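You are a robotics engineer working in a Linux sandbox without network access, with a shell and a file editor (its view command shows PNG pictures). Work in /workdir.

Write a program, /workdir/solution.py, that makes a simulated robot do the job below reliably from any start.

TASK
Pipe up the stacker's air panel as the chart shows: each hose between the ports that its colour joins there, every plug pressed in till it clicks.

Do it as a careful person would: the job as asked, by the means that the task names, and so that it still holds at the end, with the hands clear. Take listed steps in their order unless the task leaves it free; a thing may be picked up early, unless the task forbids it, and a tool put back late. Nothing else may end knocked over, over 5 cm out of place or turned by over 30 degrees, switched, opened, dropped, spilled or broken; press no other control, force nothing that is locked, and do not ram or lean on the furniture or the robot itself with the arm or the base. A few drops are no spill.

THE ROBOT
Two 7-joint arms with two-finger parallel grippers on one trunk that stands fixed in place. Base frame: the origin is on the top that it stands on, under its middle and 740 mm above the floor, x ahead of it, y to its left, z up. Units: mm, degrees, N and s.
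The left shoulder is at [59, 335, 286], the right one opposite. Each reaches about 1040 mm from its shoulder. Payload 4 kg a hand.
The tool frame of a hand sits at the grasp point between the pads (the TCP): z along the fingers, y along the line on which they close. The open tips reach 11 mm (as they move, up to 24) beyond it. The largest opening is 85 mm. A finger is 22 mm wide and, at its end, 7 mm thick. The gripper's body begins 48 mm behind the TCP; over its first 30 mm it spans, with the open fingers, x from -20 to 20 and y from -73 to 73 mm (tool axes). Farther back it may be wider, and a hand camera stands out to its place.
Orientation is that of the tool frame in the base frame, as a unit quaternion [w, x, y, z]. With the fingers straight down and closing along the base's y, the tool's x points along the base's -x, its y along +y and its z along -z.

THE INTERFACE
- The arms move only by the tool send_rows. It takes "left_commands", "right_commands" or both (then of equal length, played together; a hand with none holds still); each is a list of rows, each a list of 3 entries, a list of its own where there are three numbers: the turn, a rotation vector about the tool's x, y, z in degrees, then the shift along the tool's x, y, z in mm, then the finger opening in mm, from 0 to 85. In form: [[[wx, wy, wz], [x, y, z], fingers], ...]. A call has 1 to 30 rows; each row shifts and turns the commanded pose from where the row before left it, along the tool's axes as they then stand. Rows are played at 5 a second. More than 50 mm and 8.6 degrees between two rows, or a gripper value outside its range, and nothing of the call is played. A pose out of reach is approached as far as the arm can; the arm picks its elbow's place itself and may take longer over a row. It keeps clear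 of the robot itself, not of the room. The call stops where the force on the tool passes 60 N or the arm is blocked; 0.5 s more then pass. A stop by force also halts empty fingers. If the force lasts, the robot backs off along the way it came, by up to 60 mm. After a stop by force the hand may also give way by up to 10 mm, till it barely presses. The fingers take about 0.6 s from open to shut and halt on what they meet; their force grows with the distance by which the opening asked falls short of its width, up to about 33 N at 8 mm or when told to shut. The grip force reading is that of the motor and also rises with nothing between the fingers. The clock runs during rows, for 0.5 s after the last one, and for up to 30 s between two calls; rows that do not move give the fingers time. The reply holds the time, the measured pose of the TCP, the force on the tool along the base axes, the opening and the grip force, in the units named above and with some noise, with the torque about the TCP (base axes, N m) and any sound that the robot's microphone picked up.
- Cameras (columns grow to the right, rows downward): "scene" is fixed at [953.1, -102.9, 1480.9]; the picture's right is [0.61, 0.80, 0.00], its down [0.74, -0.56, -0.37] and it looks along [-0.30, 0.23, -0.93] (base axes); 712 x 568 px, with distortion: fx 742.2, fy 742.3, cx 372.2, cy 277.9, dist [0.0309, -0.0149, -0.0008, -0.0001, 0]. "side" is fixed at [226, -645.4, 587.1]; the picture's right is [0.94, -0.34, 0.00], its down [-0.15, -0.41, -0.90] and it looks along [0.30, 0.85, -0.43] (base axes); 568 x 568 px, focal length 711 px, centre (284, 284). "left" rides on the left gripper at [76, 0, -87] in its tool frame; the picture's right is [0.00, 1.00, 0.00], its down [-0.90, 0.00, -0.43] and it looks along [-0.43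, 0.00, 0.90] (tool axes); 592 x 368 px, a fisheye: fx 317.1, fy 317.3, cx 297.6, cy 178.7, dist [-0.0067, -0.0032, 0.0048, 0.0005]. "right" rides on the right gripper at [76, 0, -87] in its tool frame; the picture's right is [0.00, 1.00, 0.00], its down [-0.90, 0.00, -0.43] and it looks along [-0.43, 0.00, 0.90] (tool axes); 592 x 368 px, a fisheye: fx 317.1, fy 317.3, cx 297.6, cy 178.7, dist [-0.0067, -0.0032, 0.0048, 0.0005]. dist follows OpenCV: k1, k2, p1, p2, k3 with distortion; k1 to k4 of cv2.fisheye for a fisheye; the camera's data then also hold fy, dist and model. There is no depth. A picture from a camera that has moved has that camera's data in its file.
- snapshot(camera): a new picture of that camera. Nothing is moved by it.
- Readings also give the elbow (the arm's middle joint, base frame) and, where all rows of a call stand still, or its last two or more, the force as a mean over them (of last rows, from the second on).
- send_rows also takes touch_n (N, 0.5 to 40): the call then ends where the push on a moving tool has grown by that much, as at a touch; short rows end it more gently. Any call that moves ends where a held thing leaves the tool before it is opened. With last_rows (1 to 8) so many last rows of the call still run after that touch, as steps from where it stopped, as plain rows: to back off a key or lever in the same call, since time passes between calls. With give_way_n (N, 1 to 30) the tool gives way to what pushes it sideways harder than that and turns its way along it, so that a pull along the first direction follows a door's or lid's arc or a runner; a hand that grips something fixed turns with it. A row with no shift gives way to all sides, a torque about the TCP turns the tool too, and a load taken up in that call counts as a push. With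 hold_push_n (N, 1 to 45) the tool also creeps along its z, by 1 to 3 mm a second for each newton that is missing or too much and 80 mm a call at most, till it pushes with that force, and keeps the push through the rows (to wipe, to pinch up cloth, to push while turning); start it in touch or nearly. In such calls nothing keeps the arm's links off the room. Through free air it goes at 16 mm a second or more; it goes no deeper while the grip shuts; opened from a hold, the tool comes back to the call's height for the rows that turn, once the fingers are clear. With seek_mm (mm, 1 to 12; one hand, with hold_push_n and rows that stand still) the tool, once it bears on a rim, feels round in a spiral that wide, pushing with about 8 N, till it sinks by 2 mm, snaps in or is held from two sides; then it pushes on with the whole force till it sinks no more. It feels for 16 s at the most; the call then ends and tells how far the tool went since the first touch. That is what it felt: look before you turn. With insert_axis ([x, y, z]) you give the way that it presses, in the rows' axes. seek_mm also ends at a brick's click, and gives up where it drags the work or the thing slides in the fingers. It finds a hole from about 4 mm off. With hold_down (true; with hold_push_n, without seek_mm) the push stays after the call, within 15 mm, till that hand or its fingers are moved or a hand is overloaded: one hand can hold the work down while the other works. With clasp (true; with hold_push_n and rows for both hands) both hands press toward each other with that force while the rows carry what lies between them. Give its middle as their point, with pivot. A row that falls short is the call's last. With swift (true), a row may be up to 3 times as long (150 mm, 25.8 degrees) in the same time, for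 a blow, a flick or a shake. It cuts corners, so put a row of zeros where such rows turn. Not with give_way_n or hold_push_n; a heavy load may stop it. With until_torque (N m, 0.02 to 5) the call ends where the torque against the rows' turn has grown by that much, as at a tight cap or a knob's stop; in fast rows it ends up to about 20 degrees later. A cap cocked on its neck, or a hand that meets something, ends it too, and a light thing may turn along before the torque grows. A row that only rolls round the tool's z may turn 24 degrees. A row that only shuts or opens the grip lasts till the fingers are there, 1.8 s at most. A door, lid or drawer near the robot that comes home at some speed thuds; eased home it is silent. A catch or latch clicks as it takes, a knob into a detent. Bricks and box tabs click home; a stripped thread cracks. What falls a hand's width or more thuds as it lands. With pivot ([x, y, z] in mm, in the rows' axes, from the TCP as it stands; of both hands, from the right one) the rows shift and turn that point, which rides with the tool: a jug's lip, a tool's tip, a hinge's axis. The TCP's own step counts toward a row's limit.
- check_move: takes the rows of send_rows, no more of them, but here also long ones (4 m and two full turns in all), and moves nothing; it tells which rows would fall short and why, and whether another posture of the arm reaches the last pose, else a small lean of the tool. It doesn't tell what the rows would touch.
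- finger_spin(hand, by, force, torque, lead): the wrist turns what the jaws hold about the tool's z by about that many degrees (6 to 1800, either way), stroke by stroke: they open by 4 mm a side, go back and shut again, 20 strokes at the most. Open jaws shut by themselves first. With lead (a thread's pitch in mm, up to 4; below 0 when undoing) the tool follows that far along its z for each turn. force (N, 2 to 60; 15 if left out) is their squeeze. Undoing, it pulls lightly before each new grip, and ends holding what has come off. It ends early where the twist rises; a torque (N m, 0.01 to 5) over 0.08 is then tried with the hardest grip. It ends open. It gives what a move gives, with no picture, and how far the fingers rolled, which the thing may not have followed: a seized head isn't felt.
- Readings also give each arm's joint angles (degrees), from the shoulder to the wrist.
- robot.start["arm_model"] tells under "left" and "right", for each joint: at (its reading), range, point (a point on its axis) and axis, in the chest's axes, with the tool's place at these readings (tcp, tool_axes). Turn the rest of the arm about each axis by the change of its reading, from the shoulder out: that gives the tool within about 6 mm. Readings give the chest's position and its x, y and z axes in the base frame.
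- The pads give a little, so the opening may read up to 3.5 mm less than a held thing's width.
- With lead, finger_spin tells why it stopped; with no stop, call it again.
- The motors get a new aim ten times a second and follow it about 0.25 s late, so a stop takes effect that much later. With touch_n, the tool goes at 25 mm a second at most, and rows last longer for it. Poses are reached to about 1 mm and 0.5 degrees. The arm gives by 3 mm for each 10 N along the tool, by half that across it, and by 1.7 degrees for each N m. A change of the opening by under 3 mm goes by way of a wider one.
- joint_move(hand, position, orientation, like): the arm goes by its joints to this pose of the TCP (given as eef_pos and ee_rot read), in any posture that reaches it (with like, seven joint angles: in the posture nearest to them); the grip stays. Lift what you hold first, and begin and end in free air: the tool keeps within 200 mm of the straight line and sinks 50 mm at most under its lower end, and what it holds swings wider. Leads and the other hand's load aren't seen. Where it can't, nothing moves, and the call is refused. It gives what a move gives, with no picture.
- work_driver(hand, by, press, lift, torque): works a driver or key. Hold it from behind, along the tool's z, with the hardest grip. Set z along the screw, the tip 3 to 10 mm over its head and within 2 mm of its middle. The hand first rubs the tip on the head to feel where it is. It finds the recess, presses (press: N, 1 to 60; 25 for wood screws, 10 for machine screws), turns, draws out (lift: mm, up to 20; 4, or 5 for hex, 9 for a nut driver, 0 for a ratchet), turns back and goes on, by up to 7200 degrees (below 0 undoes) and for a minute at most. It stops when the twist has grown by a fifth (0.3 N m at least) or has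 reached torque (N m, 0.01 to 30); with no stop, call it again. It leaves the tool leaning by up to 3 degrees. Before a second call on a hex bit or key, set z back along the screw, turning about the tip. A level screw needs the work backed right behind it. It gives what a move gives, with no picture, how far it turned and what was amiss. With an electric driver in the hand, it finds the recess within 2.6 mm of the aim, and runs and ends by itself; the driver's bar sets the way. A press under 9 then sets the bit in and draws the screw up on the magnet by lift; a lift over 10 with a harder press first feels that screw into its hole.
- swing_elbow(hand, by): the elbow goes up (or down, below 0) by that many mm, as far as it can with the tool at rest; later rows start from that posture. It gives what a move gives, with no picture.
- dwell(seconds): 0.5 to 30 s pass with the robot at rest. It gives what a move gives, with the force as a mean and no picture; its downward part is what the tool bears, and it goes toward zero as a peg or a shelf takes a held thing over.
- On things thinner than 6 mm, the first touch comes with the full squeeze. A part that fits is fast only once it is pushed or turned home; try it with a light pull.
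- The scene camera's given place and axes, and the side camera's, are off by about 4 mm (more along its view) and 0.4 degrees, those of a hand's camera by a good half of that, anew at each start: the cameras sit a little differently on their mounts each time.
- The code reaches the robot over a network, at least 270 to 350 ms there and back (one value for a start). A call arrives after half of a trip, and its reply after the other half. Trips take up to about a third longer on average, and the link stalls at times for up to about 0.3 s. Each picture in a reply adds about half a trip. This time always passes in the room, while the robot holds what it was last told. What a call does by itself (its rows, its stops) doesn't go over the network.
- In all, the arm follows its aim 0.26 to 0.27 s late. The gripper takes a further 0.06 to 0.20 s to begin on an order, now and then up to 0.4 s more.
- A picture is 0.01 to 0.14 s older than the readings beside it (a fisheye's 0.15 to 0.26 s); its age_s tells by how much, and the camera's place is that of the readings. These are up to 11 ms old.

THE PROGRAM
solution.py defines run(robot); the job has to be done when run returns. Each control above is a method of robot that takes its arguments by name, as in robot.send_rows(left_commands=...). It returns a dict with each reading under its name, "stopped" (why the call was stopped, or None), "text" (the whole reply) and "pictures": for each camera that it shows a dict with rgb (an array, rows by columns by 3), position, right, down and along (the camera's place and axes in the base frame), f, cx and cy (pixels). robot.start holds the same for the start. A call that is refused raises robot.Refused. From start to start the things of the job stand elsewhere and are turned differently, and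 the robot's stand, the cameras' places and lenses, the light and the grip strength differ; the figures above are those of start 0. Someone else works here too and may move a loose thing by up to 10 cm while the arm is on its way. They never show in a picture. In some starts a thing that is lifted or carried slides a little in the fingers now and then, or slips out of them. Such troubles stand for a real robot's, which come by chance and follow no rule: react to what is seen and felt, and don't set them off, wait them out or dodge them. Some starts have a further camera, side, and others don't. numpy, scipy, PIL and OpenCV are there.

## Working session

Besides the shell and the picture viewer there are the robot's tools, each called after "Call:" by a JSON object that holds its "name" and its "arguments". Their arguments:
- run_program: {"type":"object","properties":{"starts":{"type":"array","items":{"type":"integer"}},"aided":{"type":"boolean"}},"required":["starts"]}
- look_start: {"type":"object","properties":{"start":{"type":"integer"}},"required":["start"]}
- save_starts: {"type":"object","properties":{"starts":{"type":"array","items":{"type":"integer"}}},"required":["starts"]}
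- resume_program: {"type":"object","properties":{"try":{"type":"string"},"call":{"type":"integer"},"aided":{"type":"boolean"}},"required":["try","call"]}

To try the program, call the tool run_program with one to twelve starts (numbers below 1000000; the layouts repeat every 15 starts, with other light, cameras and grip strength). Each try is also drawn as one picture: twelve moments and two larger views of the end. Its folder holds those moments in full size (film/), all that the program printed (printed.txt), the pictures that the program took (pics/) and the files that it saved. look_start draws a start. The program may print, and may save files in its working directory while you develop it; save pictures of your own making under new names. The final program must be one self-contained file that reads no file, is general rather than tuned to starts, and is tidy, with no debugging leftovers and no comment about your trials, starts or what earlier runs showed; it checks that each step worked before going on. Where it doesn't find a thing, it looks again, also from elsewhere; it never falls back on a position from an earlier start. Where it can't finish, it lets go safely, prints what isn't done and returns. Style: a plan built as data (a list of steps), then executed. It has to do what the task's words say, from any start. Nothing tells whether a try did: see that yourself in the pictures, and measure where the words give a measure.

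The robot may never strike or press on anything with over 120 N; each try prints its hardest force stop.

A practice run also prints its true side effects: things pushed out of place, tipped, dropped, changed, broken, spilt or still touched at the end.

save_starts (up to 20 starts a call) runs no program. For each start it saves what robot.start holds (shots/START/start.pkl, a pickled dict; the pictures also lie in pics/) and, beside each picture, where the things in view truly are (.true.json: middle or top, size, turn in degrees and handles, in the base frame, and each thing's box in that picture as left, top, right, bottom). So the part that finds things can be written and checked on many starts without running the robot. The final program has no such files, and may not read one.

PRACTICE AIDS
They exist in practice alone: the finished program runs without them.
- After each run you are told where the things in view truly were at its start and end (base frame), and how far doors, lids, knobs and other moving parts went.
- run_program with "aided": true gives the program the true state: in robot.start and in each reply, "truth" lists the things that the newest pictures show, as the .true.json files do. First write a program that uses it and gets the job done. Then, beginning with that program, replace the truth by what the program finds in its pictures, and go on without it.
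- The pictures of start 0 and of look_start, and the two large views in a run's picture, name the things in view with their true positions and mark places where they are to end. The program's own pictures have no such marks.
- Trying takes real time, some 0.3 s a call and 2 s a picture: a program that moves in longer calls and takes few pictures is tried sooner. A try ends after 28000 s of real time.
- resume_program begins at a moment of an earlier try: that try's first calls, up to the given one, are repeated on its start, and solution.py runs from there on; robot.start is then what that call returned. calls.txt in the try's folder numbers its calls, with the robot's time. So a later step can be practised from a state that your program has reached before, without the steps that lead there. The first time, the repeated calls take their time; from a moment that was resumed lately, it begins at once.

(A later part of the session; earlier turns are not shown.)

```bash
cd /workdir/dev; cat src/70_plan.py | tail -n +331; cat src/75_watch.py
```

```text
            q, cost = self.pilot.trace(hand, q, tools[-2:])
            postures.append(q)
            costs.append(np.maximum(cost, costs[-1]))
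        costs[1] = costs[1] + 6
        return np.concatenate(postures[1:]), np.concatenate(costs[1:]), Pose.joined([t for t in tools[1:] for _ in q])

    def best(self, options, most):
        """The cheapest of the first few handlings once their postures are worked out, or None."""
        best = None
        for tried, option in enumerate(options):
            limit = BLOCKED if best is None else best.cost
            if best is not None and tried >= most:
                break
            if option.cost < limit - 1 and self.complete(option).cost < limit:
                best = option
        return best

    def first_plug(self, hose, fussy):
        """How to seat one plug of a hose that lies loose; None if it can't be or, when fussy, is better laid out anew."""
        self.pilot.take_stock(carried=hose.colour)
        prospects = self.outlook(hose)
        picks, choices = self.pick_costs(hose)
        seatings = self.seating_costs(prospects)
        costs = seatings + picks[..., None]
        costs[costs > seatings[..., :PICK_TILTS, :].min() + (STAGING_COST if fussy else 60)] = BLOCKED

        def options():
            for i, bend, hand, tilt, roll in cheapest(costs, 40):
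                (plug, pick_roll), port = choices[bend, hand, tilt], list(prospects)[i]
                start, seat = plug.frames(pick_roll), self.room.seated(hose.colour, port).frames(ROLLS[roll])
                yield Handling(HANDS[hand], plug, start, grip_pose(TILTS[tilt], grip_depth(plug)), [start.shifted(LIFT * UP)],
                               costs[i, bend, hand, tilt, roll], seat, port, BENDS[bend],
                               {name: (first[hand, tilt], finish) for name, (first, finish) in prospects.items()})

        return self.best(options(), 6)

    def turn_to_land(self, work):
        """Chooses a held first plug's port and roll anew for how the other plug hangs; tells whether they change."""
        rolls, ports = np.arange(0.0, 360.0, 5.0), list(work.prospects)
        change = np.abs(wrap(rolls - bearing(work.end.R[:, 0])))
        costs = np.array([at_angles(first, rolls) + at_angles(finish, rolls + work.bend) + change / 40 + 0.4 * (change > 1)
                          + 4 * (port != work.port) for port, (first, finish) in work.prospects.items()])
        for i, j in cheapest(costs, 30):
            if ports[i] == work.port and change[j] < 1:
                break
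            seat = self.room.seated(work.plug.colour, ports[i]).frames(rolls[j])
            if self.over(work.hand, seat * work.grip)[1].min(initial=BLOCKED) < BLOCKED:
                work.port, work.end = ports[i], seat
                return True
        return False

    @staticmethod
    def upright(plug):
        """The least turn that stands a plug on its nipple."""
        return turn(unit(np.cross(plug.axis, -UP)) * angle_between(plug.axis, -UP))

    def second_plug(self, hose, fussy):
        """How to seat the plug that hangs from the arch; None if it can't be or, when fussy, is better stood elsewhere."""
        port = next(port for port in hose.ports if port != hose.seated[0].port)
        self.pilot.take_stock(carried=hose.colour)
        anchor, plug, seated = hose.seated[0], hose.loose[0], self.room.seated(hose.colour, port)
        takes = self.holds(plug, hose, [self.pilot.cloud]).sum(0)
        seats = self.holds(seated, Hose(hose.colour, [anchor, seated]), [self.pilot.cloud]).sum(0)
        starts, ends = plug.frames(ROLLS), seated.frames(ROLLS)
        swing = wrap(bearing(seated.middle - anchor.middle) - bearing(plug.middle - anchor.middle))
        twist = wrap(ROLLS - bearing(apply(self.upright(plug), starts.R[..., 0]))[:, None] - swing)
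        costs = takes[..., None] + seats[:, :, None] + strain(swing, twist)
        if fussy and costs.min() > self.finish_costs(hose).min() + takes.min().clip(0, 5) + 2 * STAGING_COST:
            return None

        def options():
            for hand, tilt, i, j in cheapest(costs, 60):
                grip = grip_pose(TILTS[tilt], grip_depth(plug))
                way, cost = self.way_round(HANDS[hand], anchor, starts[i], ends[j], swing + twist[i, j], grip)
                yield Handling(HANDS[hand], plug, starts[i], grip, way, costs[hand, tilt, i, j] + cost, ends[j], port)

        return self.best(options(), 14)

    def finish_costs(self, hose):
        """The cost of seating a hose's second plug, by the compass angle at which it would stand from the first."""
        return self.outlook(hose)[hose.seated[0].port][1]

    def badly_placed(self, hose):
        """Whether the plug that hangs from the arch is worth standing elsewhere."""
        self.pilot.take_stock(carried=hose.colour)
        costs = self.finish_costs(hose)
        return at_angles(costs, bearing(hose.loose[0].middle - hose.seated[0].middle)) > costs.min() + 1.5 * STAGING_COST

    def shifting(self, hose):
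        """How to take the plug that hangs from the arch out of a bad place and stand it in a better one, or None."""
        self.pilot.take_stock(carried=hose.colour)
        anchor, plug = hose.seated[0], hose.loose[0]
        swings = wrap(ROLLS - bearing(plug.middle - anchor.middle))
        landings = self.finish_costs(hose) + np.abs(swings) / 15
        starts, grips, takes = self.rough_holds(plug, hose)
        options = []
        for (hand, i), (j,) in itertools.product(cheapest(takes, 6), cheapest(landings, 3)):
            yaws = swings[j] + np.array([0, -40, 40])
            ends = Pose(np.tile(self.hanging(anchor, ROLLS[j]).plugs[1].middle, (len(yaws), 1)),
                        spin(UP, yaws) @ self.upright(plug) @ starts.R[i])
            costs = self.rate(ends * grips[i], Cloud(), [self.pilot.cloud]).sum(0)[hand] + [0, 3, 3]
            for k, in cheapest(costs, 1):
                way, cost = self.way_round(HANDS[hand], anchor, starts[i], ends[k], yaws[k], grips[i])
                options.append(Handling(HANDS[hand], plug, starts[i], grips[i], way, takes[hand, i] + landings[j] + costs[k] + cost, ends[k]))
        return self.best(sorted(options, key=lambda option: option.cost), 6)

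    def way_round(self, hand, anchor, start, seat, yaw, grip):
        """The best way for a plug round the hose's seated end to just over its new seat, and its cost."""
        share, spheres, others = np.linspace(0, 1, 7), hand_spheres(16), self.pilot.cloud
        own = Cloud(Hose(anchor.colour, [anchor]).beads(anchor), Hose(anchor.colour, [anchor]).beads()[:30])
        out = [(pose.p - anchor.middle) * [1, 1, 0] for pose in (start, seat)]
        angle = bearing(out[0]) + share * wrap(bearing(out[1]) - bearing(out[0]))
        tipped = turn(ramp(share, -0.1, 0.6)[:, None] * turn_of(turn(-yaw * UP) @ seat.R @ start.R.T)) @ start.R
        best, hurdle = (None, np.inf), others.hurdle(anchor.middle, seat.p)
        heights = hurdle + HURDLE_GAPS if hurdle > 100 else [115, 160, 205, 245, 280]
        for height, bulge, haste, ends in zip(*grid(heights, [0, -25, 45, 90], HASTES, [0.85, 0.55])):
            radius = norm(out[0]) + share * (norm(out[1]) - norm(out[0])) + bulge * np.sin(np.pi * share)
            level = np.maximum(height * np.array([ends, ends + 0.3, 1, 1, 1, ends + 0.3, ends]).clip(0, 1), max(start.p[2], seat.p[2]) + 40)
            taut = np.hypot(radius, 1.25 * (level - anchor.middle[2])).max()
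            cost = 15 * ramp(taut, 240, 320) ** 2 + height / 200 + abs(bulge) / 200 + 0.5 * (haste != 1) + 1.5 * (ends < 0.8)
            if taut > 320 or cost > best[1]:
                continue
            places = anchor.middle * [1, 1, 0] + radius[:, None] * heading(angle) + level[:, None] * UP
            way = [Pose(p, R) for p, R in zip(places, spin(UP, yaw * share ** haste) @ tipped)] + [seat.shifted(HOVER * UP)]
            frames = steps_through([start, *way], 22, 15)[1:]
            tools = frames * grip
            points = tools.points(spheres[:, :3])
            touch = (2 * others.cost(frames.points([[0, 0, s] for s in (20, 0, -25, -60)]), 7, 25)
                     + sum(cloud.cost(points, spheres[:, 3], 14) + snag_cost(cloud.clearance(tools)) for cloud in (others, own)))
            cost += touch.max() + self.hard_cost(tools[2:], 16).max() + self.stretch_cost(hand, tools, 0).max()
            best = min(best, (way, cost), key=lambda found: found[1])
        return best

    @staticmethod
    def shape(hose, plug):
        """Points of a loose hose in the frame of one of its plugs, flattened as it would lie."""
        points = np.concatenate([hose.curve()[::3]] + [p.at(np.array([22, -12])) for p in hose.plugs])
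        return plug.frames(0).local(points) * [0, 1, 1]

    def wishes(self, hose, plug):
        """The best ways to pick a loose hose up: the hand, the tool's pose in this plug's frame and the cost of the rest."""
        costs = self.seating_costs(self.outlook(hose)).min((0, 4))[..., :PICK_TILTS]
        wishes = []
        for end in hose.plugs:
            place = plug.frames(0).inverse() * end.frames(0)
            place = Pose(place.p * [0, 1, 1], frame(place.R[:, 2] * [0, 1, 1], [1, 0, 0]))
            wishes += [(HANDS[hand], place * grip_pose(TILTS[tilt], 7.0), costs[hose.side(end), hand, tilt])
                       for hand, tilt in np.ndindex(costs.shape[1:])]
        wishes.sort(key=lambda wish: wish[2])
        return [wish for wish in wishes[:6] if wish[2] < wishes[0][2] + 20]

    def places(self, plug, shape, wishes):
        """Frames in which this plug could lie on the bench to be picked up well, and their costs."""
        x, y, yaw = grid(np.arange(-390, 391, 30), np.arange(-390, 391, 30), ROLLS)
        frames = Pose(plug.middle * [1, 1, 0] + np.stack([x, y, SLEEVE_RADIUS + 0 * x], -1), frame(heading(yaw), UP))
        points = frames.points(shape) * [1, 1, 0] + SLEEVE_RADIUS * UP
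        outside = self.room.outside(points).max(-1)
        frames, points, outside = (v[outside < 40] for v in (frames, points, outside))
        body = frames.points([[0, 0, 24], [0, 0, 0], [0, 0, -35]])
        ground = self.room.ground(frames.points([(0, y, z) for y in (-28, 28) for z in (-35, 0, 35)]))
        costs = (4 * ramp(outside, 0, 40) + 10 * shortfall(self.room.bench_gap(points + 22 * UP).min(-1), 24)
                 + 20 * shortfall(self.room.far_gap(points).min(-1), 50) + self.pilot.cloud.cost(points, 4, 20).clip(0, 4)
                 + 8 * self.pilot.cloud.cost(body, 10, 25) + 12 * shortfall(self.room.edge_gap(points).min(-1) - 15, 45)
                 + BLOCKED * (self.room.edge_gap(points).min(-1) < 25) + BLOCKED * (ground.max(-1) > 0))
        costs += norm(frames.p - plug.middle) / 80 + angle_between(frames.R[..., 2], plug.axis) / 60
        rest = np.array([cost + 2 * self.stretch_cost(hand, frames * tool) for hand, tool, cost in wishes])
        keep = np.argsort(costs + rest.min(0))[:400]
        frames, costs = frames[keep], costs[keep] + np.min(
            [cost[keep] + 2 * self.rate(frames[keep] * tool, Cloud(), [self.pilot.cloud]).sum(0)[HANDS.index(hand)]
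             for (hand, tool, _), cost in zip(wishes, rest)], 0)
        return frames[costs < BLOCKED], costs[costs < BLOCKED]

    def stretch_cost(self, hand, tools, lift=LIFT):
        """A quick estimate of how far an arm must stretch to reach these poses and lift from them."""
        spare = np.minimum(self.rig.arms[hand].spare(tools), self.rig.arms[hand].spare(tools.shifted(lift * UP)))
        return 7 * shortfall(spare, 60) + BLOCKED * (spare < LEAST_SPARE)

    def put_downs(self, frames, costs, hand, grip, most):
        """The best frames in which to let a plug go at these places, its nipple dipped if need be, with their costs."""
        place, dip = grid(np.arange(len(costs)), [0, 15, 30])
        ends = frames[place] * Pose(dip[:, None] * [0.27, 0, 0], spin(np.array([0, -1.0, 0]), dip))
        total = costs[place] + dip / 15 + self.stretch_cost(hand, ends * grip)
        keep = np.argsort(total)[:200]
        total = total[keep] + self.rate(ends[keep] * grip, Cloud(), [self.pilot.cloud]).sum(0)[HANDS.index(hand)]
        return [(ends[keep[i]], total[i]) for i, in cheapest(total, most)]

    @staticmethod
    def way_down(end, shape):
        """A way down to the bench that lands the drooping other plug first and then draws away from it."""
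        return [end.shifted(55 * UP + 25 * np.sign(shape[:, 1].sum()) * end.R[:, 1]), end.shifted(14 * UP)]

    def staging(self, hose):
        """How to lay a hose out anew so that it can be picked up at a useful tilt, or None."""
        self.pilot.take_stock(carried=hose.colour)
        options = []
        for plug in hose.plugs:
            shape = self.shape(hose, plug)
            starts, grips, takes = self.rough_holds(plug, hose)
            frames, costs = self.places(plug, shape, self.wishes(hose, plug))
            costs += 15 * shortfall(norm(frames.p - plug.middle) + angle_between(frames.R[..., 2], plug.axis), 90)
            for hand, i in cheapest(takes, 5 if len(costs) else 0):
                for end, cost in self.put_downs(frames, costs, HANDS[hand], grips[i], 3):
                    lift = (LIFT + self.room.ground(line(starts.p[i], end.p, 12)).max()) * UP
                    way = [starts[i].shifted(lift), end.shifted(lift)]
                    swept = steps_through(way, 30, 12).points(shape) - 35 * UP
                    cost += 2 * self.pilot.cloud.cost(swept, 8, 25).max() + 10 * shortfall(self.room.far_gap(swept).min(), 35)
                    options.append(Handling(HANDS[hand], plug, starts[i], grips[i], way + self.way_down(end, shape),
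                                            takes[hand, i] + cost, end))
        return self.best(sorted(options, key=lambda option: option.cost), 6)


# ---------------------------------------------------------------- looking about

class Scout:
    """Keeps the room up to date with the cameras, using one hand at a time."""

    def __init__(self, rig, room, pilot):
        self.rig, self.room, self.pilot = rig, room, pilot
        self.survey = Survey(room, rig.mounts)
        self.hand, self.surveyed = "left", set()
        self.views = []          # the hands' latest pictures
        self.readings = None     # the robot's, at the newest of these
        self.scene_panel = None  # where the scene camera puts the panel

    def look(self):
        """What the hand's camera shows from where it is."""
        if self.readings is not self.rig.now or self.views[-1].mount is not self.rig.mounts[self.hand]:
            self.views, self.readings = self.views[-7:] + [self.rig.look(self.hand)], self.rig.now
        return self.views[-1]

    def look_at(self, target, *sides, **rate):
        self.pilot.aim(self.hand, target, *sides, **rate)
        return self.look()

    def look_anew(self, target, distances, elevations, old):
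        """Looks at a place from close by, and from another side than in these pictures."""
        sights = [view.pose.p - target for view in old if view.shows(target) and norm(view.pose.p - target) < 400]

        def rate(tools):
            eyes = tools.points([HAND_EYE])[:, 0] - target
            return norm(eyes) / 30 + sum(25 * shortfall(angle_between(eyes, sight), 70) for sight in sights)

        return self.look_at(target, distances, elevations, rate=rate)

    def scene(self):
        """A picture of the scene camera, which is set right by where the panel has been found to be."""
        view = self.rig.look("scene")
        if self.scene_panel is not None:
            view.mount.correction = view.given.inverse() * self.room.panel * self.scene_panel.inverse() * view.given
        return view

    def use(self, hand):
        """Goes on with this hand, the other one out of its way."""
        if hand != self.hand:
            self.pilot.park(self.hand)
            self.hand = hand
        if hand not in self.surveyed:
            self.survey_ports()

    # ---- the panel and the chart

    def find_panel(self):
        """With the scene camera; failing that, also with the hands' cameras while the arms stand elsewhere."""
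        room = self.room
        room.panel = self.scene_panel = find_panel(self.rig.look("scene"))
        for hand, aside in itertools.product(HANDS, (0, -220, 220)):
            if room.panel is None:
                self.pilot.stand_at(hand, self.rig.home[hand].shifted(np.array([[0, aside, 200], [-80, aside, 150]])))
                self.scene_panel = find_panel(self.rig.look("scene"))
                room.panel = self.scene_panel or find_panel(self.rig.look(hand))
        if room.panel is None:
            raise Setback("the panel isn't in view")
        room.claim(room.panel.points([(x, y, 0) for x in PANEL_BLOCKS[0, :2] for y in PANEL_BLOCKS[0, 2:4]]))
        self.hand = min(HANDS, key=lambda hand: norm(self.rig.arms[hand].shoulder - room.panel.p))
        self.pilot.park(other_hand(self.hand))

    @staticmethod
    def unlike(views):
        """A cost for tool poses that are turned like those of these pictures."""
        return lambda tools: sum(8 * shortfall(norm(turn_of(view.tool.R.T @ tools.R)), 130) for view in views)

    def read_chart(self):
        """Finds the chart and learns from it which ports each colour joins."""
        room, colours = self.room, {}
        for attempt in range(6):
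            target = room.panel.points([0, 350, 130]) if room.chart is None else room.chart.points([0, 70, 125])
            front = bearing(-room.panel.R[:, 1]) + np.array([-30, 0, 30])
            view = self.look_at(target, [360 + 25 * attempt], [45, 55], front, rate=self.unlike(self.views))
            chart = find_chart(view, norm(view.pose.p - target))
            if chart is not None:
                room.chart = chart
                colours.update(read_chart(view, chart))
            for colour, hose in room.hoses.items():
                hose.ports = [port for port in colours if colours[port] == colour]
            if all(len(hose.ports) == 2 for hose in room.hoses.values()):
                room.claim(room.chart.points([[-CHART_HALF_WIDTH, 0, 0], [CHART_HALF_WIDTH, 0, 0]]))
                return
        raise Setback("the chart can't be read")

    def survey_ports(self):
        """Looks at the ports from several sides, to learn the panel's pose and how the hand's camera sits."""
        taken, count = [], 0
        for attempt in range(7):
            shift, distance = [(0, 270), (-70, 210), (70, 210)][attempt % 3]
            view = self.look_at(self.room.panel.points(PANEL_MIDDLE + [shift, 0, 0]), [distance, distance + 60, distance + 120],
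                                [55, 70, 85], range(0, 360, 45), rate=self.unlike(taken))
            taken.append(view)
            count += self.survey.add(view, 7 if count else 14) >= 2
            if count >= 3:
                break
        if not count:
            raise Setback("the ports can't be made out")
        self.surveyed.add(self.hand)

    def gaping(self, view, plug):
        """Whether a picture shows the open mouth of the port in which this plug should sit."""
        mouth = self.room.port(plug.port)
        sight = view.pose.p - mouth
        return (view.shows(mouth + 9 * heading(np.arange(0, 360, 60))).all() and norm(sight) < 400
                and 0.3 < unit(sight)[2] < 0.87 and find_mouth(view, mouth, 2.0) is not None
                and view.sample(view.layer(plug.colour), plug.at(np.arange(-9, 4))).mean() < 0.4)

    def check_ports(self):
        """Looks till each seated plug has been seen in its port; one that isn't there is no longer taken as seated."""
        doubted, gone, views = [plug for hose in self.room.hoses.values() for plug in hose.seated], [], []
        self.rig.pops = 0
        for attempt in range(8):
            if not doubted:
                break
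            near = [plug.middle for plug in doubted if norm(plug.middle - doubted[attempt % len(doubted)].middle) < 210]
            with contextlib.suppress(Unreachable):
                views.append(view := self.look_anew(np.mean(near, 0), [270, 320, 370], [38, 50], views))
                gone += [plug for plug in doubted if self.gaping(view, plug)]
                doubted = [plug for plug in doubted if plug not in gone
                           and plug_match(view, plug.colour, plug.at(np.array([-1.0, 1.0])), np.array([-UP, -UP])).max() < 0.22]
        for plug in gone + doubted:
            self.room.hoses[plug.colour].plugs.remove(plug)

    # ---- the hoses

    def find_hoses(self):
        """Notes where the hoses lie, as far as the pictures show it."""
        room, scene = self.room, self.scene()
        for colour, hose in room.hoses.items():
            spotted = spot_lying(scene, colour, room.may_hold_plug, 4)
            for view in self.views:
                spotted += [settle([view], plug, room) for plug in spot_lying(view, colour, room.may_hold_plug) if plug.match > 0.35]
            support = {plug: plug.match + 0.5 * sum(other.match ** 2 for other in spotted if norm(other.middle - plug.middle) < 14)
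                       + 0.3 * bool(plug.views) for plug in spotted if plug.match > 0.42}
            hose.plugs = apart(sorted(support, key=support.get, reverse=True))[:2]
            if len(hose.plugs) == 2:
                fit_sway([scene], hose)
            room.claim(hose.beads()[:, :3])

    def refresh(self, hose, dismissed=()):
        """Brings a hose's loose plugs up to date with what the hand sees, and returns those that it sees."""
        view, room = self.look(), self.room
        if any(view in plug.views for plug in hose.loose):
            return [plug for plug in hose.loose if view in plug.views]

        def allowed(points):
            free = [norm(points - plug.middle) > 18 for plug in [*hose.seated, *dismissed]]
            return np.all([room.may_hold_plug(points), points[:, 2] > -25, *free], 0)

        fresh, known = spot(view, hose.colour, room, allowed), []
        for plug in hose.loose:
            if view.shows(plug.at(np.array([-10, 10]))).all() and norm(plug.middle - view.pose.p) < 420:
                plug = follow_up(view, plug, fresh, room) or replace(plug, match=0.6 * plug.match)
            known.append(plug)
        seen = distinct([plug for plug in known + fresh if view in plug.views and plug.match > 0.36], view)
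        unseen = [plug for plug in known if view not in plug.views and plug.match > 0.3]
        hose.plugs = apart(hose.seated + sorted(seen + unseen, key=lambda plug: -plug.match))[:2]
        return [plug for plug in hose.loose if plug in seen]

    def leads(self, hose):
        """The places at which to seek a hose's loose plugs, the likeliest first."""
        room = self.room
        if hose.seated:
            anchor = hose.seated[0].middle
            yield from [anchor, anchor, *(anchor + 150 * heading(np.arange(0, 360, 90)) - 40 * UP)]
            return
        for _ in range(2):
            plugs = apart(distinct(spot_lying(scene := self.scene(), hose.colour, room.may_hold_plug, 4), scene), 120)
            yield from (plug.middle for plug in plugs[:2] if plug.match > 0.4)
            yield room.panel.points(PANEL_MIDDLE)
            self.pilot.park(self.hand)
        x, y = grid([-330, 270, -30, -520, 440], [-50, 170, 350])
        places = room.panel.points(np.stack([x, y, 0 * x + SLEEVE_RADIUS], -1))
        yield from places[room.may_hold_plug(places) & (room.outside(places) < 150)]

    def locate(self, hose):
        """Looks till one of a hose's loose plugs is known for certain, and the other one if it is near."""
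        leads, dismissed, looked, close_looks = self.leads(hose), [], [], 0
        for _ in range(24):
            sure = [plug for plug in self.refresh(hose, dismissed) if certain(plug)]
            if sure and (len(hose.seated + sure) == 2 or close_looks >= 2 or close_looks and all(p.flat for p in hose.loose)):
                if not hose.seated:
                    self.room.claim(hose.beads()[:, :3])
                return
            if close_looks >= 4:
                dismissed, hose.plugs, close_looks = dismissed + hose.loose, hose.seated, 0
            looked = looked[-3:] + [self.look()]
            if hose.loose:
                plug, close_looks = hose.loose[0], close_looks + 1
                target = np.mean([p.middle for p in hose.loose if norm(p.middle - plug.middle) < 130], 0)
                sides = [170, 220, 280], [55, 75] if plug.lying else [30, 42, 55]
            else:
                target, sides = next(leads, None), ([280, 340], [40, 55] if hose.seated else [60, 80])
                if target is None:
                    break
            with contextlib.suppress(Unreachable):
                self.look_anew(target, *sides, looked)
        raise Stuck(f"no loose {hose.colour} plug can be made out")

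    def hanging(self, colour, held):
        """The compass angle at which a hose's other plug comes to hang from the one held here; None if it isn't seen."""
        def allowed(points):
            away = points - held
            return (np.abs(norm(away[:, :2]) - 90) < 60) & (away[:, 2] < -60) & (away[:, 2] > -200)

        angles = []
        for wait in (3, 1, 1, 2, 2):
            self.rig.call("dwell", seconds=wait)
            angles.append(next((bearing(plug.middle - held) for plug in spot(self.look(), colour, self.room, allowed)
                                if plug.match > 0.4), np.nan))
            if len(angles) > 1 and (np.isnan(angles[-2:]).all() or abs(wrap(angles[-1] - angles[-2])) < 12):
                break
        return None if np.isnan(angles[-1]) else angles[-1]
```

```bash
cd /workdir/dev; cat src/80_job.py src/60_rig.py
```

```text
# ---------------------------------------------------------------- the job

class Job:
    """Fits the hoses with the hand that the scout uses."""

    def __init__(self, robot):
        self.rig, self.room = Rig(robot), Room()
        self.pilot = Pilot(self.rig, self.room)
        self.planner = Planner(self.rig, self.room, self.pilot)
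        self.scout = Scout(self.rig, self.room, self.pilot)
        self.tried = None  # the handling under way, as it was planned
        self.misses = dict.fromkeys(COLOURS, 0)  # how often in a row the fingers didn't get a plug
        self.work = None   # the same while the fingers are at the plug, with the grip as it was found to be

    @property
    def hand(self):
        return self.scout.hand

    @property
    def holding(self):
        if self.work is None or self.rig.opening[self.hand] > 0:
            return False
        return (13.5 if self.work.port else 1.5) < self.rig.width(self.hand) < 17.5

    @property
    def held(self):
        """The frame of the plug in the fingers."""
        return self.rig.pose(self.hand) * self.work.grip.inverse()

    def take(self, option):
        """Closes the fingers on a plug, after a last look at it from close by."""
        rig, hand, hose = self.rig, option.hand, self.room.hoses[option.plug.colour]
        self.tried = option
        self.misses[hose.colour] += 1
        self.scout.use(hand)
        if abs(rig.width(hand) - OPENING) > 3:
            rig.stay(hand, opening=OPENING)
        self.pilot.take_stock(hand)
        self.pilot.travel(hand, *option.stands)
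        tool = option.start * option.grip
        away = rig.pose(hand).p - tool.p
        if norm(away) > 100 and rig.move(hand, tool.shifted(75 * unit(away)), mm=10, touch_n=8):
            raise Setback(f"the hand met something on its way to the {hose.colour} plug")
        plug = min(self.scout.refresh(hose), key=lambda p: norm(p.middle - option.plug.middle), default=None)
        if (plug is None or norm(plug.middle - option.plug.middle) > 14 or angle_between(plug.axis, option.plug.axis) > 16
                or len(plug.views) < 2 and not plug.flat):
            raise Setback(f"the {hose.colour} plug isn't where it was")
        place = Pose(plug.middle, frame(plug.axis, option.start.R[:, 0]))
        self.work = replace(option, plug=plug, start=place)
        self.reach_in(place * option.grip, self.planner.openings(hose, plug, place * option.grip))
        rig.stay(hand, opening=0)
        if not self.holding:
            raise Setback(f"the fingers closed to {rig.width(hand):.0f} mm, not on the {hose.colour} plug")
        self.misses[hose.colour] = 0
        inside, flat = rig.pose(hand).inverse() * place, np.array([1, 0, 1])
        self.work.grip = Pose(inside.p * flat, frame(inside.R[:, 2] * flat, inside.R[:, 0] * flat)).inverse()
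        self.scout.look()

    def reach_in(self, tool, openings):
        """Brings the open fingers round a plug, with one opening after the other till they get there."""
        rig, hand = self.rig, self.hand
        near = tool.shifted(22 * unit(rig.pose(hand).p - tool.p))
        for opening in openings:
            if not rig.move(hand, near, mm=8, opening=opening, touch_n=12):
                rig.move(hand, tool, mm=4, touch_n=6 if opening == OPENING else 10)
            if norm(rig.pose(hand).p - tool.p) < 3.5:
                return
        raise Setback(f"the fingers met something on their way to the {self.work.plug.colour} plug")

    def carry(self, *frames, **options):
        """Takes the held plug straight through these frames."""
        stopped = self.rig.move(self.hand, *(pose * self.work.grip for pose in frames), **options)
        if stopped or not self.holding:
            raise Setback(f"carrying the {self.work.plug.colour} plug failed: {stopped or 'it left the fingers'}")

    def fly(self, goal, **lifts):
        """Takes the held plug, with the whole hose hanging from it, to high over this frame."""
        self.pilot.take_stock(self.hand, self.work.plug.colour)
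        self.pilot.travel(self.hand, *self.planner.over(self.hand, goal * self.work.grip, **lifts), self.planner.load_cost(self.work))
        if not self.holding:
            raise Setback(f"the {self.work.plug.colour} plug left the fingers")

    def line_up(self):
        """Brings a first plug to just over its port, turned so that the other plug comes down on free ground."""
        work = self.work
        self.fly(work.end)
        for _ in range(3):
            azimuth = self.scout.hanging(work.plug.colour, self.held.p)
            if azimuth is not None:
                work.bend = wrap(azimuth - bearing(self.held.R[:, 0]))
            if not self.planner.turn_to_land(work):
                break
            self.fly(work.end)
        self.carry(work.end.shifted(HOVER * UP), mm=12)

    def push_home(self, seek):
        """From just over its port, presses the held plug in, harder and harder; tells whether it clicked."""
        rig, hand, work, snaps = self.rig, self.hand, self.work, self.rig.snaps

        def height():
            return self.held.p[2] - work.end.p[2]

        def press():
            for push in (16, 22, 28):
                if rig.snaps == snaps and self.holding and height() > -5:
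                    on_rim = height() > (NIPPLE_LENGTH - 3.5 if push == 16 else 5)
                    rig.press(hand, push, seek if on_rim else None)
            rig.press(hand, 2)

        rig.move(hand, work.end.shifted((NIPPLE_LENGTH + 4) * UP) * work.grip, mm=4, touch_n=8)
        rig.move(hand, work.end.shifted(3 * UP) * work.grip, mm=2, touch_n=5)
        press()
        if rig.snaps == snaps and self.holding and height() < 5:
            self.grip_higher()
            press()
        return rig.snaps > snaps

    def grip_higher(self):
        """Takes a new hold farther up a plug that is nearly home, as the pads may be resting on the port."""
        rig, hand, work = self.rig, self.hand, self.work
        rig.stay(hand, opening=NARROW_OPENING)
        rig.move(hand, work.end.shifted(7 * UP) * work.grip, mm=3, touch_n=8)
        rig.stay(hand, opening=0)
        work.grip = work.end.shifted(2 * UP).inverse() * rig.pose(hand)

    def press_in(self):
        """Seats the plug that is held just over its port, and lets go of it."""
        work, hose = self.work, self.room.hoses[self.work.plug.colour]
        for seek in (5, 9):
            self.scout.look()
            clicked = self.push_home(seek)
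            if clicked or not self.holding:
                break
            self.carry(work.end.shifted(HOVER * UP), mm=3)
        else:
            raise Setback(f"the {hose.colour} plug didn't click into {work.port}")
        plug = self.room.seated(hose.colour, work.port)
        hose.plugs = [plug] + hose.seated if hose.seated else self.planner.hanging(plug, bearing(work.end.R[:, 0]) + work.bend).plugs
        hose.sway = np.zeros((2, 3))
        self.let_go(OPENING)
        if not clicked or self.scout.gaping(self.scout.look(), plug):
            plug.port, plug.match = None, GUESSED
            raise Setback(f"the {hose.colour} plug isn't in {work.port}")

    def set_down(self, end):
        """Lowers the held plug to this frame, or till it rests on something, and lets go of it."""
        self.rig.move(self.hand, end * self.work.grip, mm=4, touch_n=5)
        hose, plug = self.room.hoses[self.work.plug.colour], self.work.plug
        if hose.seated:
            hose.plugs = hose.seated + [Plug(hose.colour, end.p, end.R[:, 2], GUESSED)]
        else:
            lying = Pose(end.p * [1, 1, 0] + SLEEVE_RADIUS * UP, frame(end.R[:, 2] * [1, 1, 0], UP))
            moved = lying * plug.frames(0).inverse()
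            hose.plugs = [Plug(hose.colour, moved.points(p.middle), moved.R @ p.axis, GUESSED) for p in hose.plugs]
            hose.sway = hose.sway @ moved.R.T
        self.let_go(WIDE_OPENING if plug.lying and not hose.seated else OPENING)

    def let_go(self, opening):
        self.work = self.tried = None
        self.rig.stay(self.hand, opening=opening)
        self.pilot.back_off(self.hand)

    def shift(self, move):
        self.take(move)
        self.carry(*move.way, mm=12)
        self.set_down(move.end)

    def prepare(self, hose, plan, remedy):
        """Finds a hose's loose plugs and a good way to seat one, first moving it as the remedy says if there is none."""
        for attempt in range(4):
            self.scout.locate(hose)
            option = plan(hose, fussy=attempt < 2)
            if attempt == 3 or option is not None and self.misses[hose.colour] % 4 < 2:
                break
            move = remedy(hose)
            if move is None:
                option = option or plan(hose, fussy=False)
                break
            self.shift(move)
        if option is None:
            raise Stuck(f"no {hose.colour} plug can be taken as it lies")
        return option

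    def seat_first(self, hose):
        self.take(self.prepare(hose, self.planner.first_plug, self.planner.staging))
        self.carry(*self.work.way, mm=15)
        self.line_up()
        self.press_in()

    def seat_second(self, hose):
        self.take(self.prepare(hose, self.planner.second_plug, self.planner.shifting))
        self.carry(self.work.start.shifted(15 * UP), mm=8)
        self.carry(*self.work.way, mm=10, touch_n=9)
        self.press_in()
        fit_sway([self.scout.look(), self.scout.scene()], hose)

    def stand_aside(self, hose):
        """Sees to it that the loose plug of a hose that is to wait stands out of the way."""
        self.scout.locate(hose)
        move = self.planner.shifting(hose) if self.planner.badly_placed(hose) else None
        if move is not None:
            self.shift(move)
            self.scout.locate(hose)

    def fit(self, colour, plugs=2):
        """Goes on with a hose till so many of its plugs are seated."""
        hose = self.room.hoses[colour]
        if self.rig.pops:
            self.scout.check_ports()
        if plugs == 2:
            self.planner.pauses.pop(colour, None)
        if not hose.seated:
            self.seat_first(hose)
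        if len(hose.seated) < 2:
            self.seat_second(hose) if plugs == 2 else self.stand_aside(hose)

    def put_back(self):
        """Takes a held second plug back the way it came."""
        work = self.work
        passed = work.way[:np.argmin([norm(pose.p - self.held.p) for pose in [work.start, *work.way]])]
        if passed:
            self.carry(*passed[::-1], work.start.shifted(HOVER * UP), mm=12)
        self.set_down(work.start)

    def lay_down(self):
        """Lays a hose that is held by one plug on a free part of the bench."""
        work, hose = self.work, self.room.hoses[self.work.plug.colour]
        if norm(self.held.p - work.start.p) < 30:
            return self.set_down(work.start)
        self.rig.move(self.hand, self.rig.pose(self.hand).shifted(max(0, 170 - self.held.p[2]) * UP), mm=15)
        self.pilot.take_stock(carried=hose.colour)
        shape = self.planner.shape(hose, work.plug)
        for end, _ in self.planner.put_downs(*self.planner.places(work.plug, shape, self.planner.wishes(hose, work.plug)), self.hand, work.grip, 30)[::3]:
            with contextlib.suppress(Unreachable):
                self.fly(end, lifts=(LIFT, 170, 240))
                self.carry(*self.planner.way_down(end, shape), mm=12)
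                return self.set_down(end)

    def recover(self):
        """Frees the hand after a setback, and no longer trusts what was known of the hose's loose plugs."""
        if self.tried is None:
            return
        hose, grip = self.room.hoses[self.tried.plug.colour], self.tried.grip
        self.planner.shunned += [self.tried.start * grip] + ([self.work.end * grip] if self.holding else [])
        self.tried = None
        if self.holding:
            with contextlib.suppress(Setback):
                self.put_back() if hose.seated else self.lay_down()
        if self.holding and not hose.seated:
            tool = self.rig.pose(self.hand)
            self.rig.move(self.hand, tool.shifted(-tool.p[2] * UP), mm=5, touch_n=4)
        hose.plugs = hose.seated + [Plug(hose.colour, plug.middle, plug.axis, GUESSED) for plug in hose.loose]
        if self.work is not None:
            self.let_go(OPENING)

    def clear_hands(self):
        self.pilot.park(self.hand)


@dataclass
class Step:
    what: str
    action: object
    arguments: tuple = ()
    tries: int = 3


def execute(job, plan):
    """Does the steps in turn, each again after a setback; returns those that stay undone."""
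    undone = []
    for step in plan:
        for attempt in itertools.count(1):
            try:
                step.action(*step.arguments)
                break
            except Setback as setback:
                print(f"{step.what}: {setback}")
                with contextlib.suppress(Setback):
                    job.recover()
                if attempt == step.tries or isinstance(setback, Stuck):
                    undone.append(step.what)
                    break
    return undone


def run(robot):
    job = Job(robot)
    scout, hoses = job.scout, job.room.hoses
    for step in [Step("find the panel", scout.find_panel), Step("read the chart", scout.read_chart),
                 Step("survey the ports", scout.survey_ports), Step("find the hoses", scout.find_hoses)]:
        if execute(job, [step]):
            print(f"Not done: no hose is fitted, as the robot couldn't {step.what}.")
            return
    turns = job.planner.order()
    for _ in range(3):
        execute(job, [Step(f"fit the {colour} hose", job.fit, (colour, plugs), tries=6) for colour, plugs in turns]
                + [Step("check the ports", scout.check_ports)])
        turns = [(colour, 2) for colour, hose in hoses.items() if len(hose.seated) < 2]
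        if not turns:
            break
    undone = [f"fit the {colour} hose" for colour, _ in turns] + execute(job, [Step("clear the hands", job.clear_hands)])
    print("Not done: " + "; ".join(undone) if undone else "All hoses are in.")
# ---------------------------------------------------------------- driving the robot

class Rig:
    """The robot's controls and its latest readings."""

    def __init__(self, robot):
        self.robot, self.now = robot, robot.start
        chest = Pose(np.array(self.now["chest position"]), np.array(self.now["chest axes"]).T)
        self.arms = {hand: Arm(self.now["arm_model"][hand], chest) for hand in HANDS}
        self.mounts = {hand: Mount([2.5, 2.5, 4.0, 0.3, 0.3, 0.3]) for hand in HANDS}
        self.mounts["scene"] = Mount([6.0] * 3 + [0.5] * 3)
        self.opening = {hand: 85.0 for hand in HANDS}
        self.home = {hand: self.pose(hand) for hand in HANDS}
        self.snaps = self.pops = 0  # how often a plug was heard to latch, and to be pulled out

    def call(self, control, **arguments):
        try:
            self.now = getattr(self.robot, control)(**arguments)
        except self.robot.Refused as refusal:
            raise Refusal(f"{control} was refused: {refusal}") from refusal
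        heard = str(self.now.get("heard", ""))
        self.snaps += "snap" in heard or "click" in heard
        self.pops += "pop" in heard
        return self.now["stopped"]

    def pose(self, hand):
        w, x, y, z = self.now[hand + "_ee_rot"]
        return Pose(np.array(self.now[hand + "_eef_pos"]), Rotation.from_quat([x, y, z, w]).as_matrix())

    def joints(self, hand):
        return np.array(self.now[hand + "_joint angles"])

    def width(self, hand):
        return self.now[hand + "_grip_width"]

    def force(self, hand):
        return np.array(self.now.get(hand + "_mean force", self.now[hand + "_contact_force"]))

    def look(self, camera):
        picture = self.robot.snapshot(camera=camera)["pictures"][camera]
        hand = (self.pose(camera), self.width(camera)) if camera in HANDS else ()
        return View(picture, self.mounts[camera], *hand)

    def move(self, hand, *goals, mm=25.0, degrees=6.0, opening=None, **options):
        """Takes the tool straight from goal to goal; returns why it was stopped, or None."""
        if opening is not None:
            self.opening[hand] = float(opening)
        way = steps_through([self.pose(hand), *goals], mm, degrees)
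        steps = way[:-1].inverse() * way[1:]
        rows = [[w.tolist(), s.tolist(), self.opening[hand]] for w, s in zip(turn_of(steps.R), steps.p)]
        for first in range(0, len(rows), 30):
            stopped = self.call("send_rows", **{hand + "_commands": rows[first:first + 30]}, **options)
            if stopped:
                return stopped
        return "it fell short" if norm(self.pose(hand).p - goals[-1].p) > 12 else None

    def stay(self, hand, rows=1, opening=None, shift=(0, 0, 0), **options):
        """Rows that leave the tool where it is but for a small shift, to work the fingers or to press."""
        if opening is not None:
            self.opening[hand] = float(opening)
        shifts = [(self.pose(hand).R.T @ shift).tolist()] + [[0, 0, 0]] * (rows - 1)
        return self.call("send_rows", **{hand + "_commands": [[[0, 0, 0], s, self.opening[hand]] for s in shifts]}, **options)

    def press(self, hand, push, seek=None):
        """Presses straight down, feeling round for a hole this far or else yielding to what pushes sideways."""
        options = {"seek_mm": seek} if seek else {"shift": 0.25 * self.force(hand).clip(-10, 10) * [1, 1, 0]}
        self.stay(hand, 4, hold_push_n=push, insert_axis=(self.pose(hand).R.T @ -UP).tolist(), **options)

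    def swing(self, hand, q, goal=None, halvings=2):
        """Takes the arm by its joints to this posture, in parts or by rows if need be; tells whether it has it."""
        arm, start = self.arms[hand], self.joints(hand)
        goal = goal or arm.chain(q)[2]
        x, y, z, w = Rotation.from_matrix(goal.R).as_quat()
        try:
            stopped = self.call("joint_move", hand=hand, position=goal.p.tolist(), orientation=[w, x, y, z], like=q.tolist())
        except Refusal:
            span = np.abs(q - start).max()
            if halvings and span > 25:
                return self.swing(hand, arm.between(start, q), None, halvings - 1) and self.swing(hand, q, goal, halvings - 1)
            tools = arm.chain(line(start, q, int(span / 8) + 2))[2]
            stopped = self.move(hand, *(tools[i] for i in range(1, len(tools.p) - 1)), goal)
        if stopped:
            raise Setback(f"the {hand} arm was stopped on its way: {stopped}")
        return np.abs(self.joints(hand) - q).max() < 20
```

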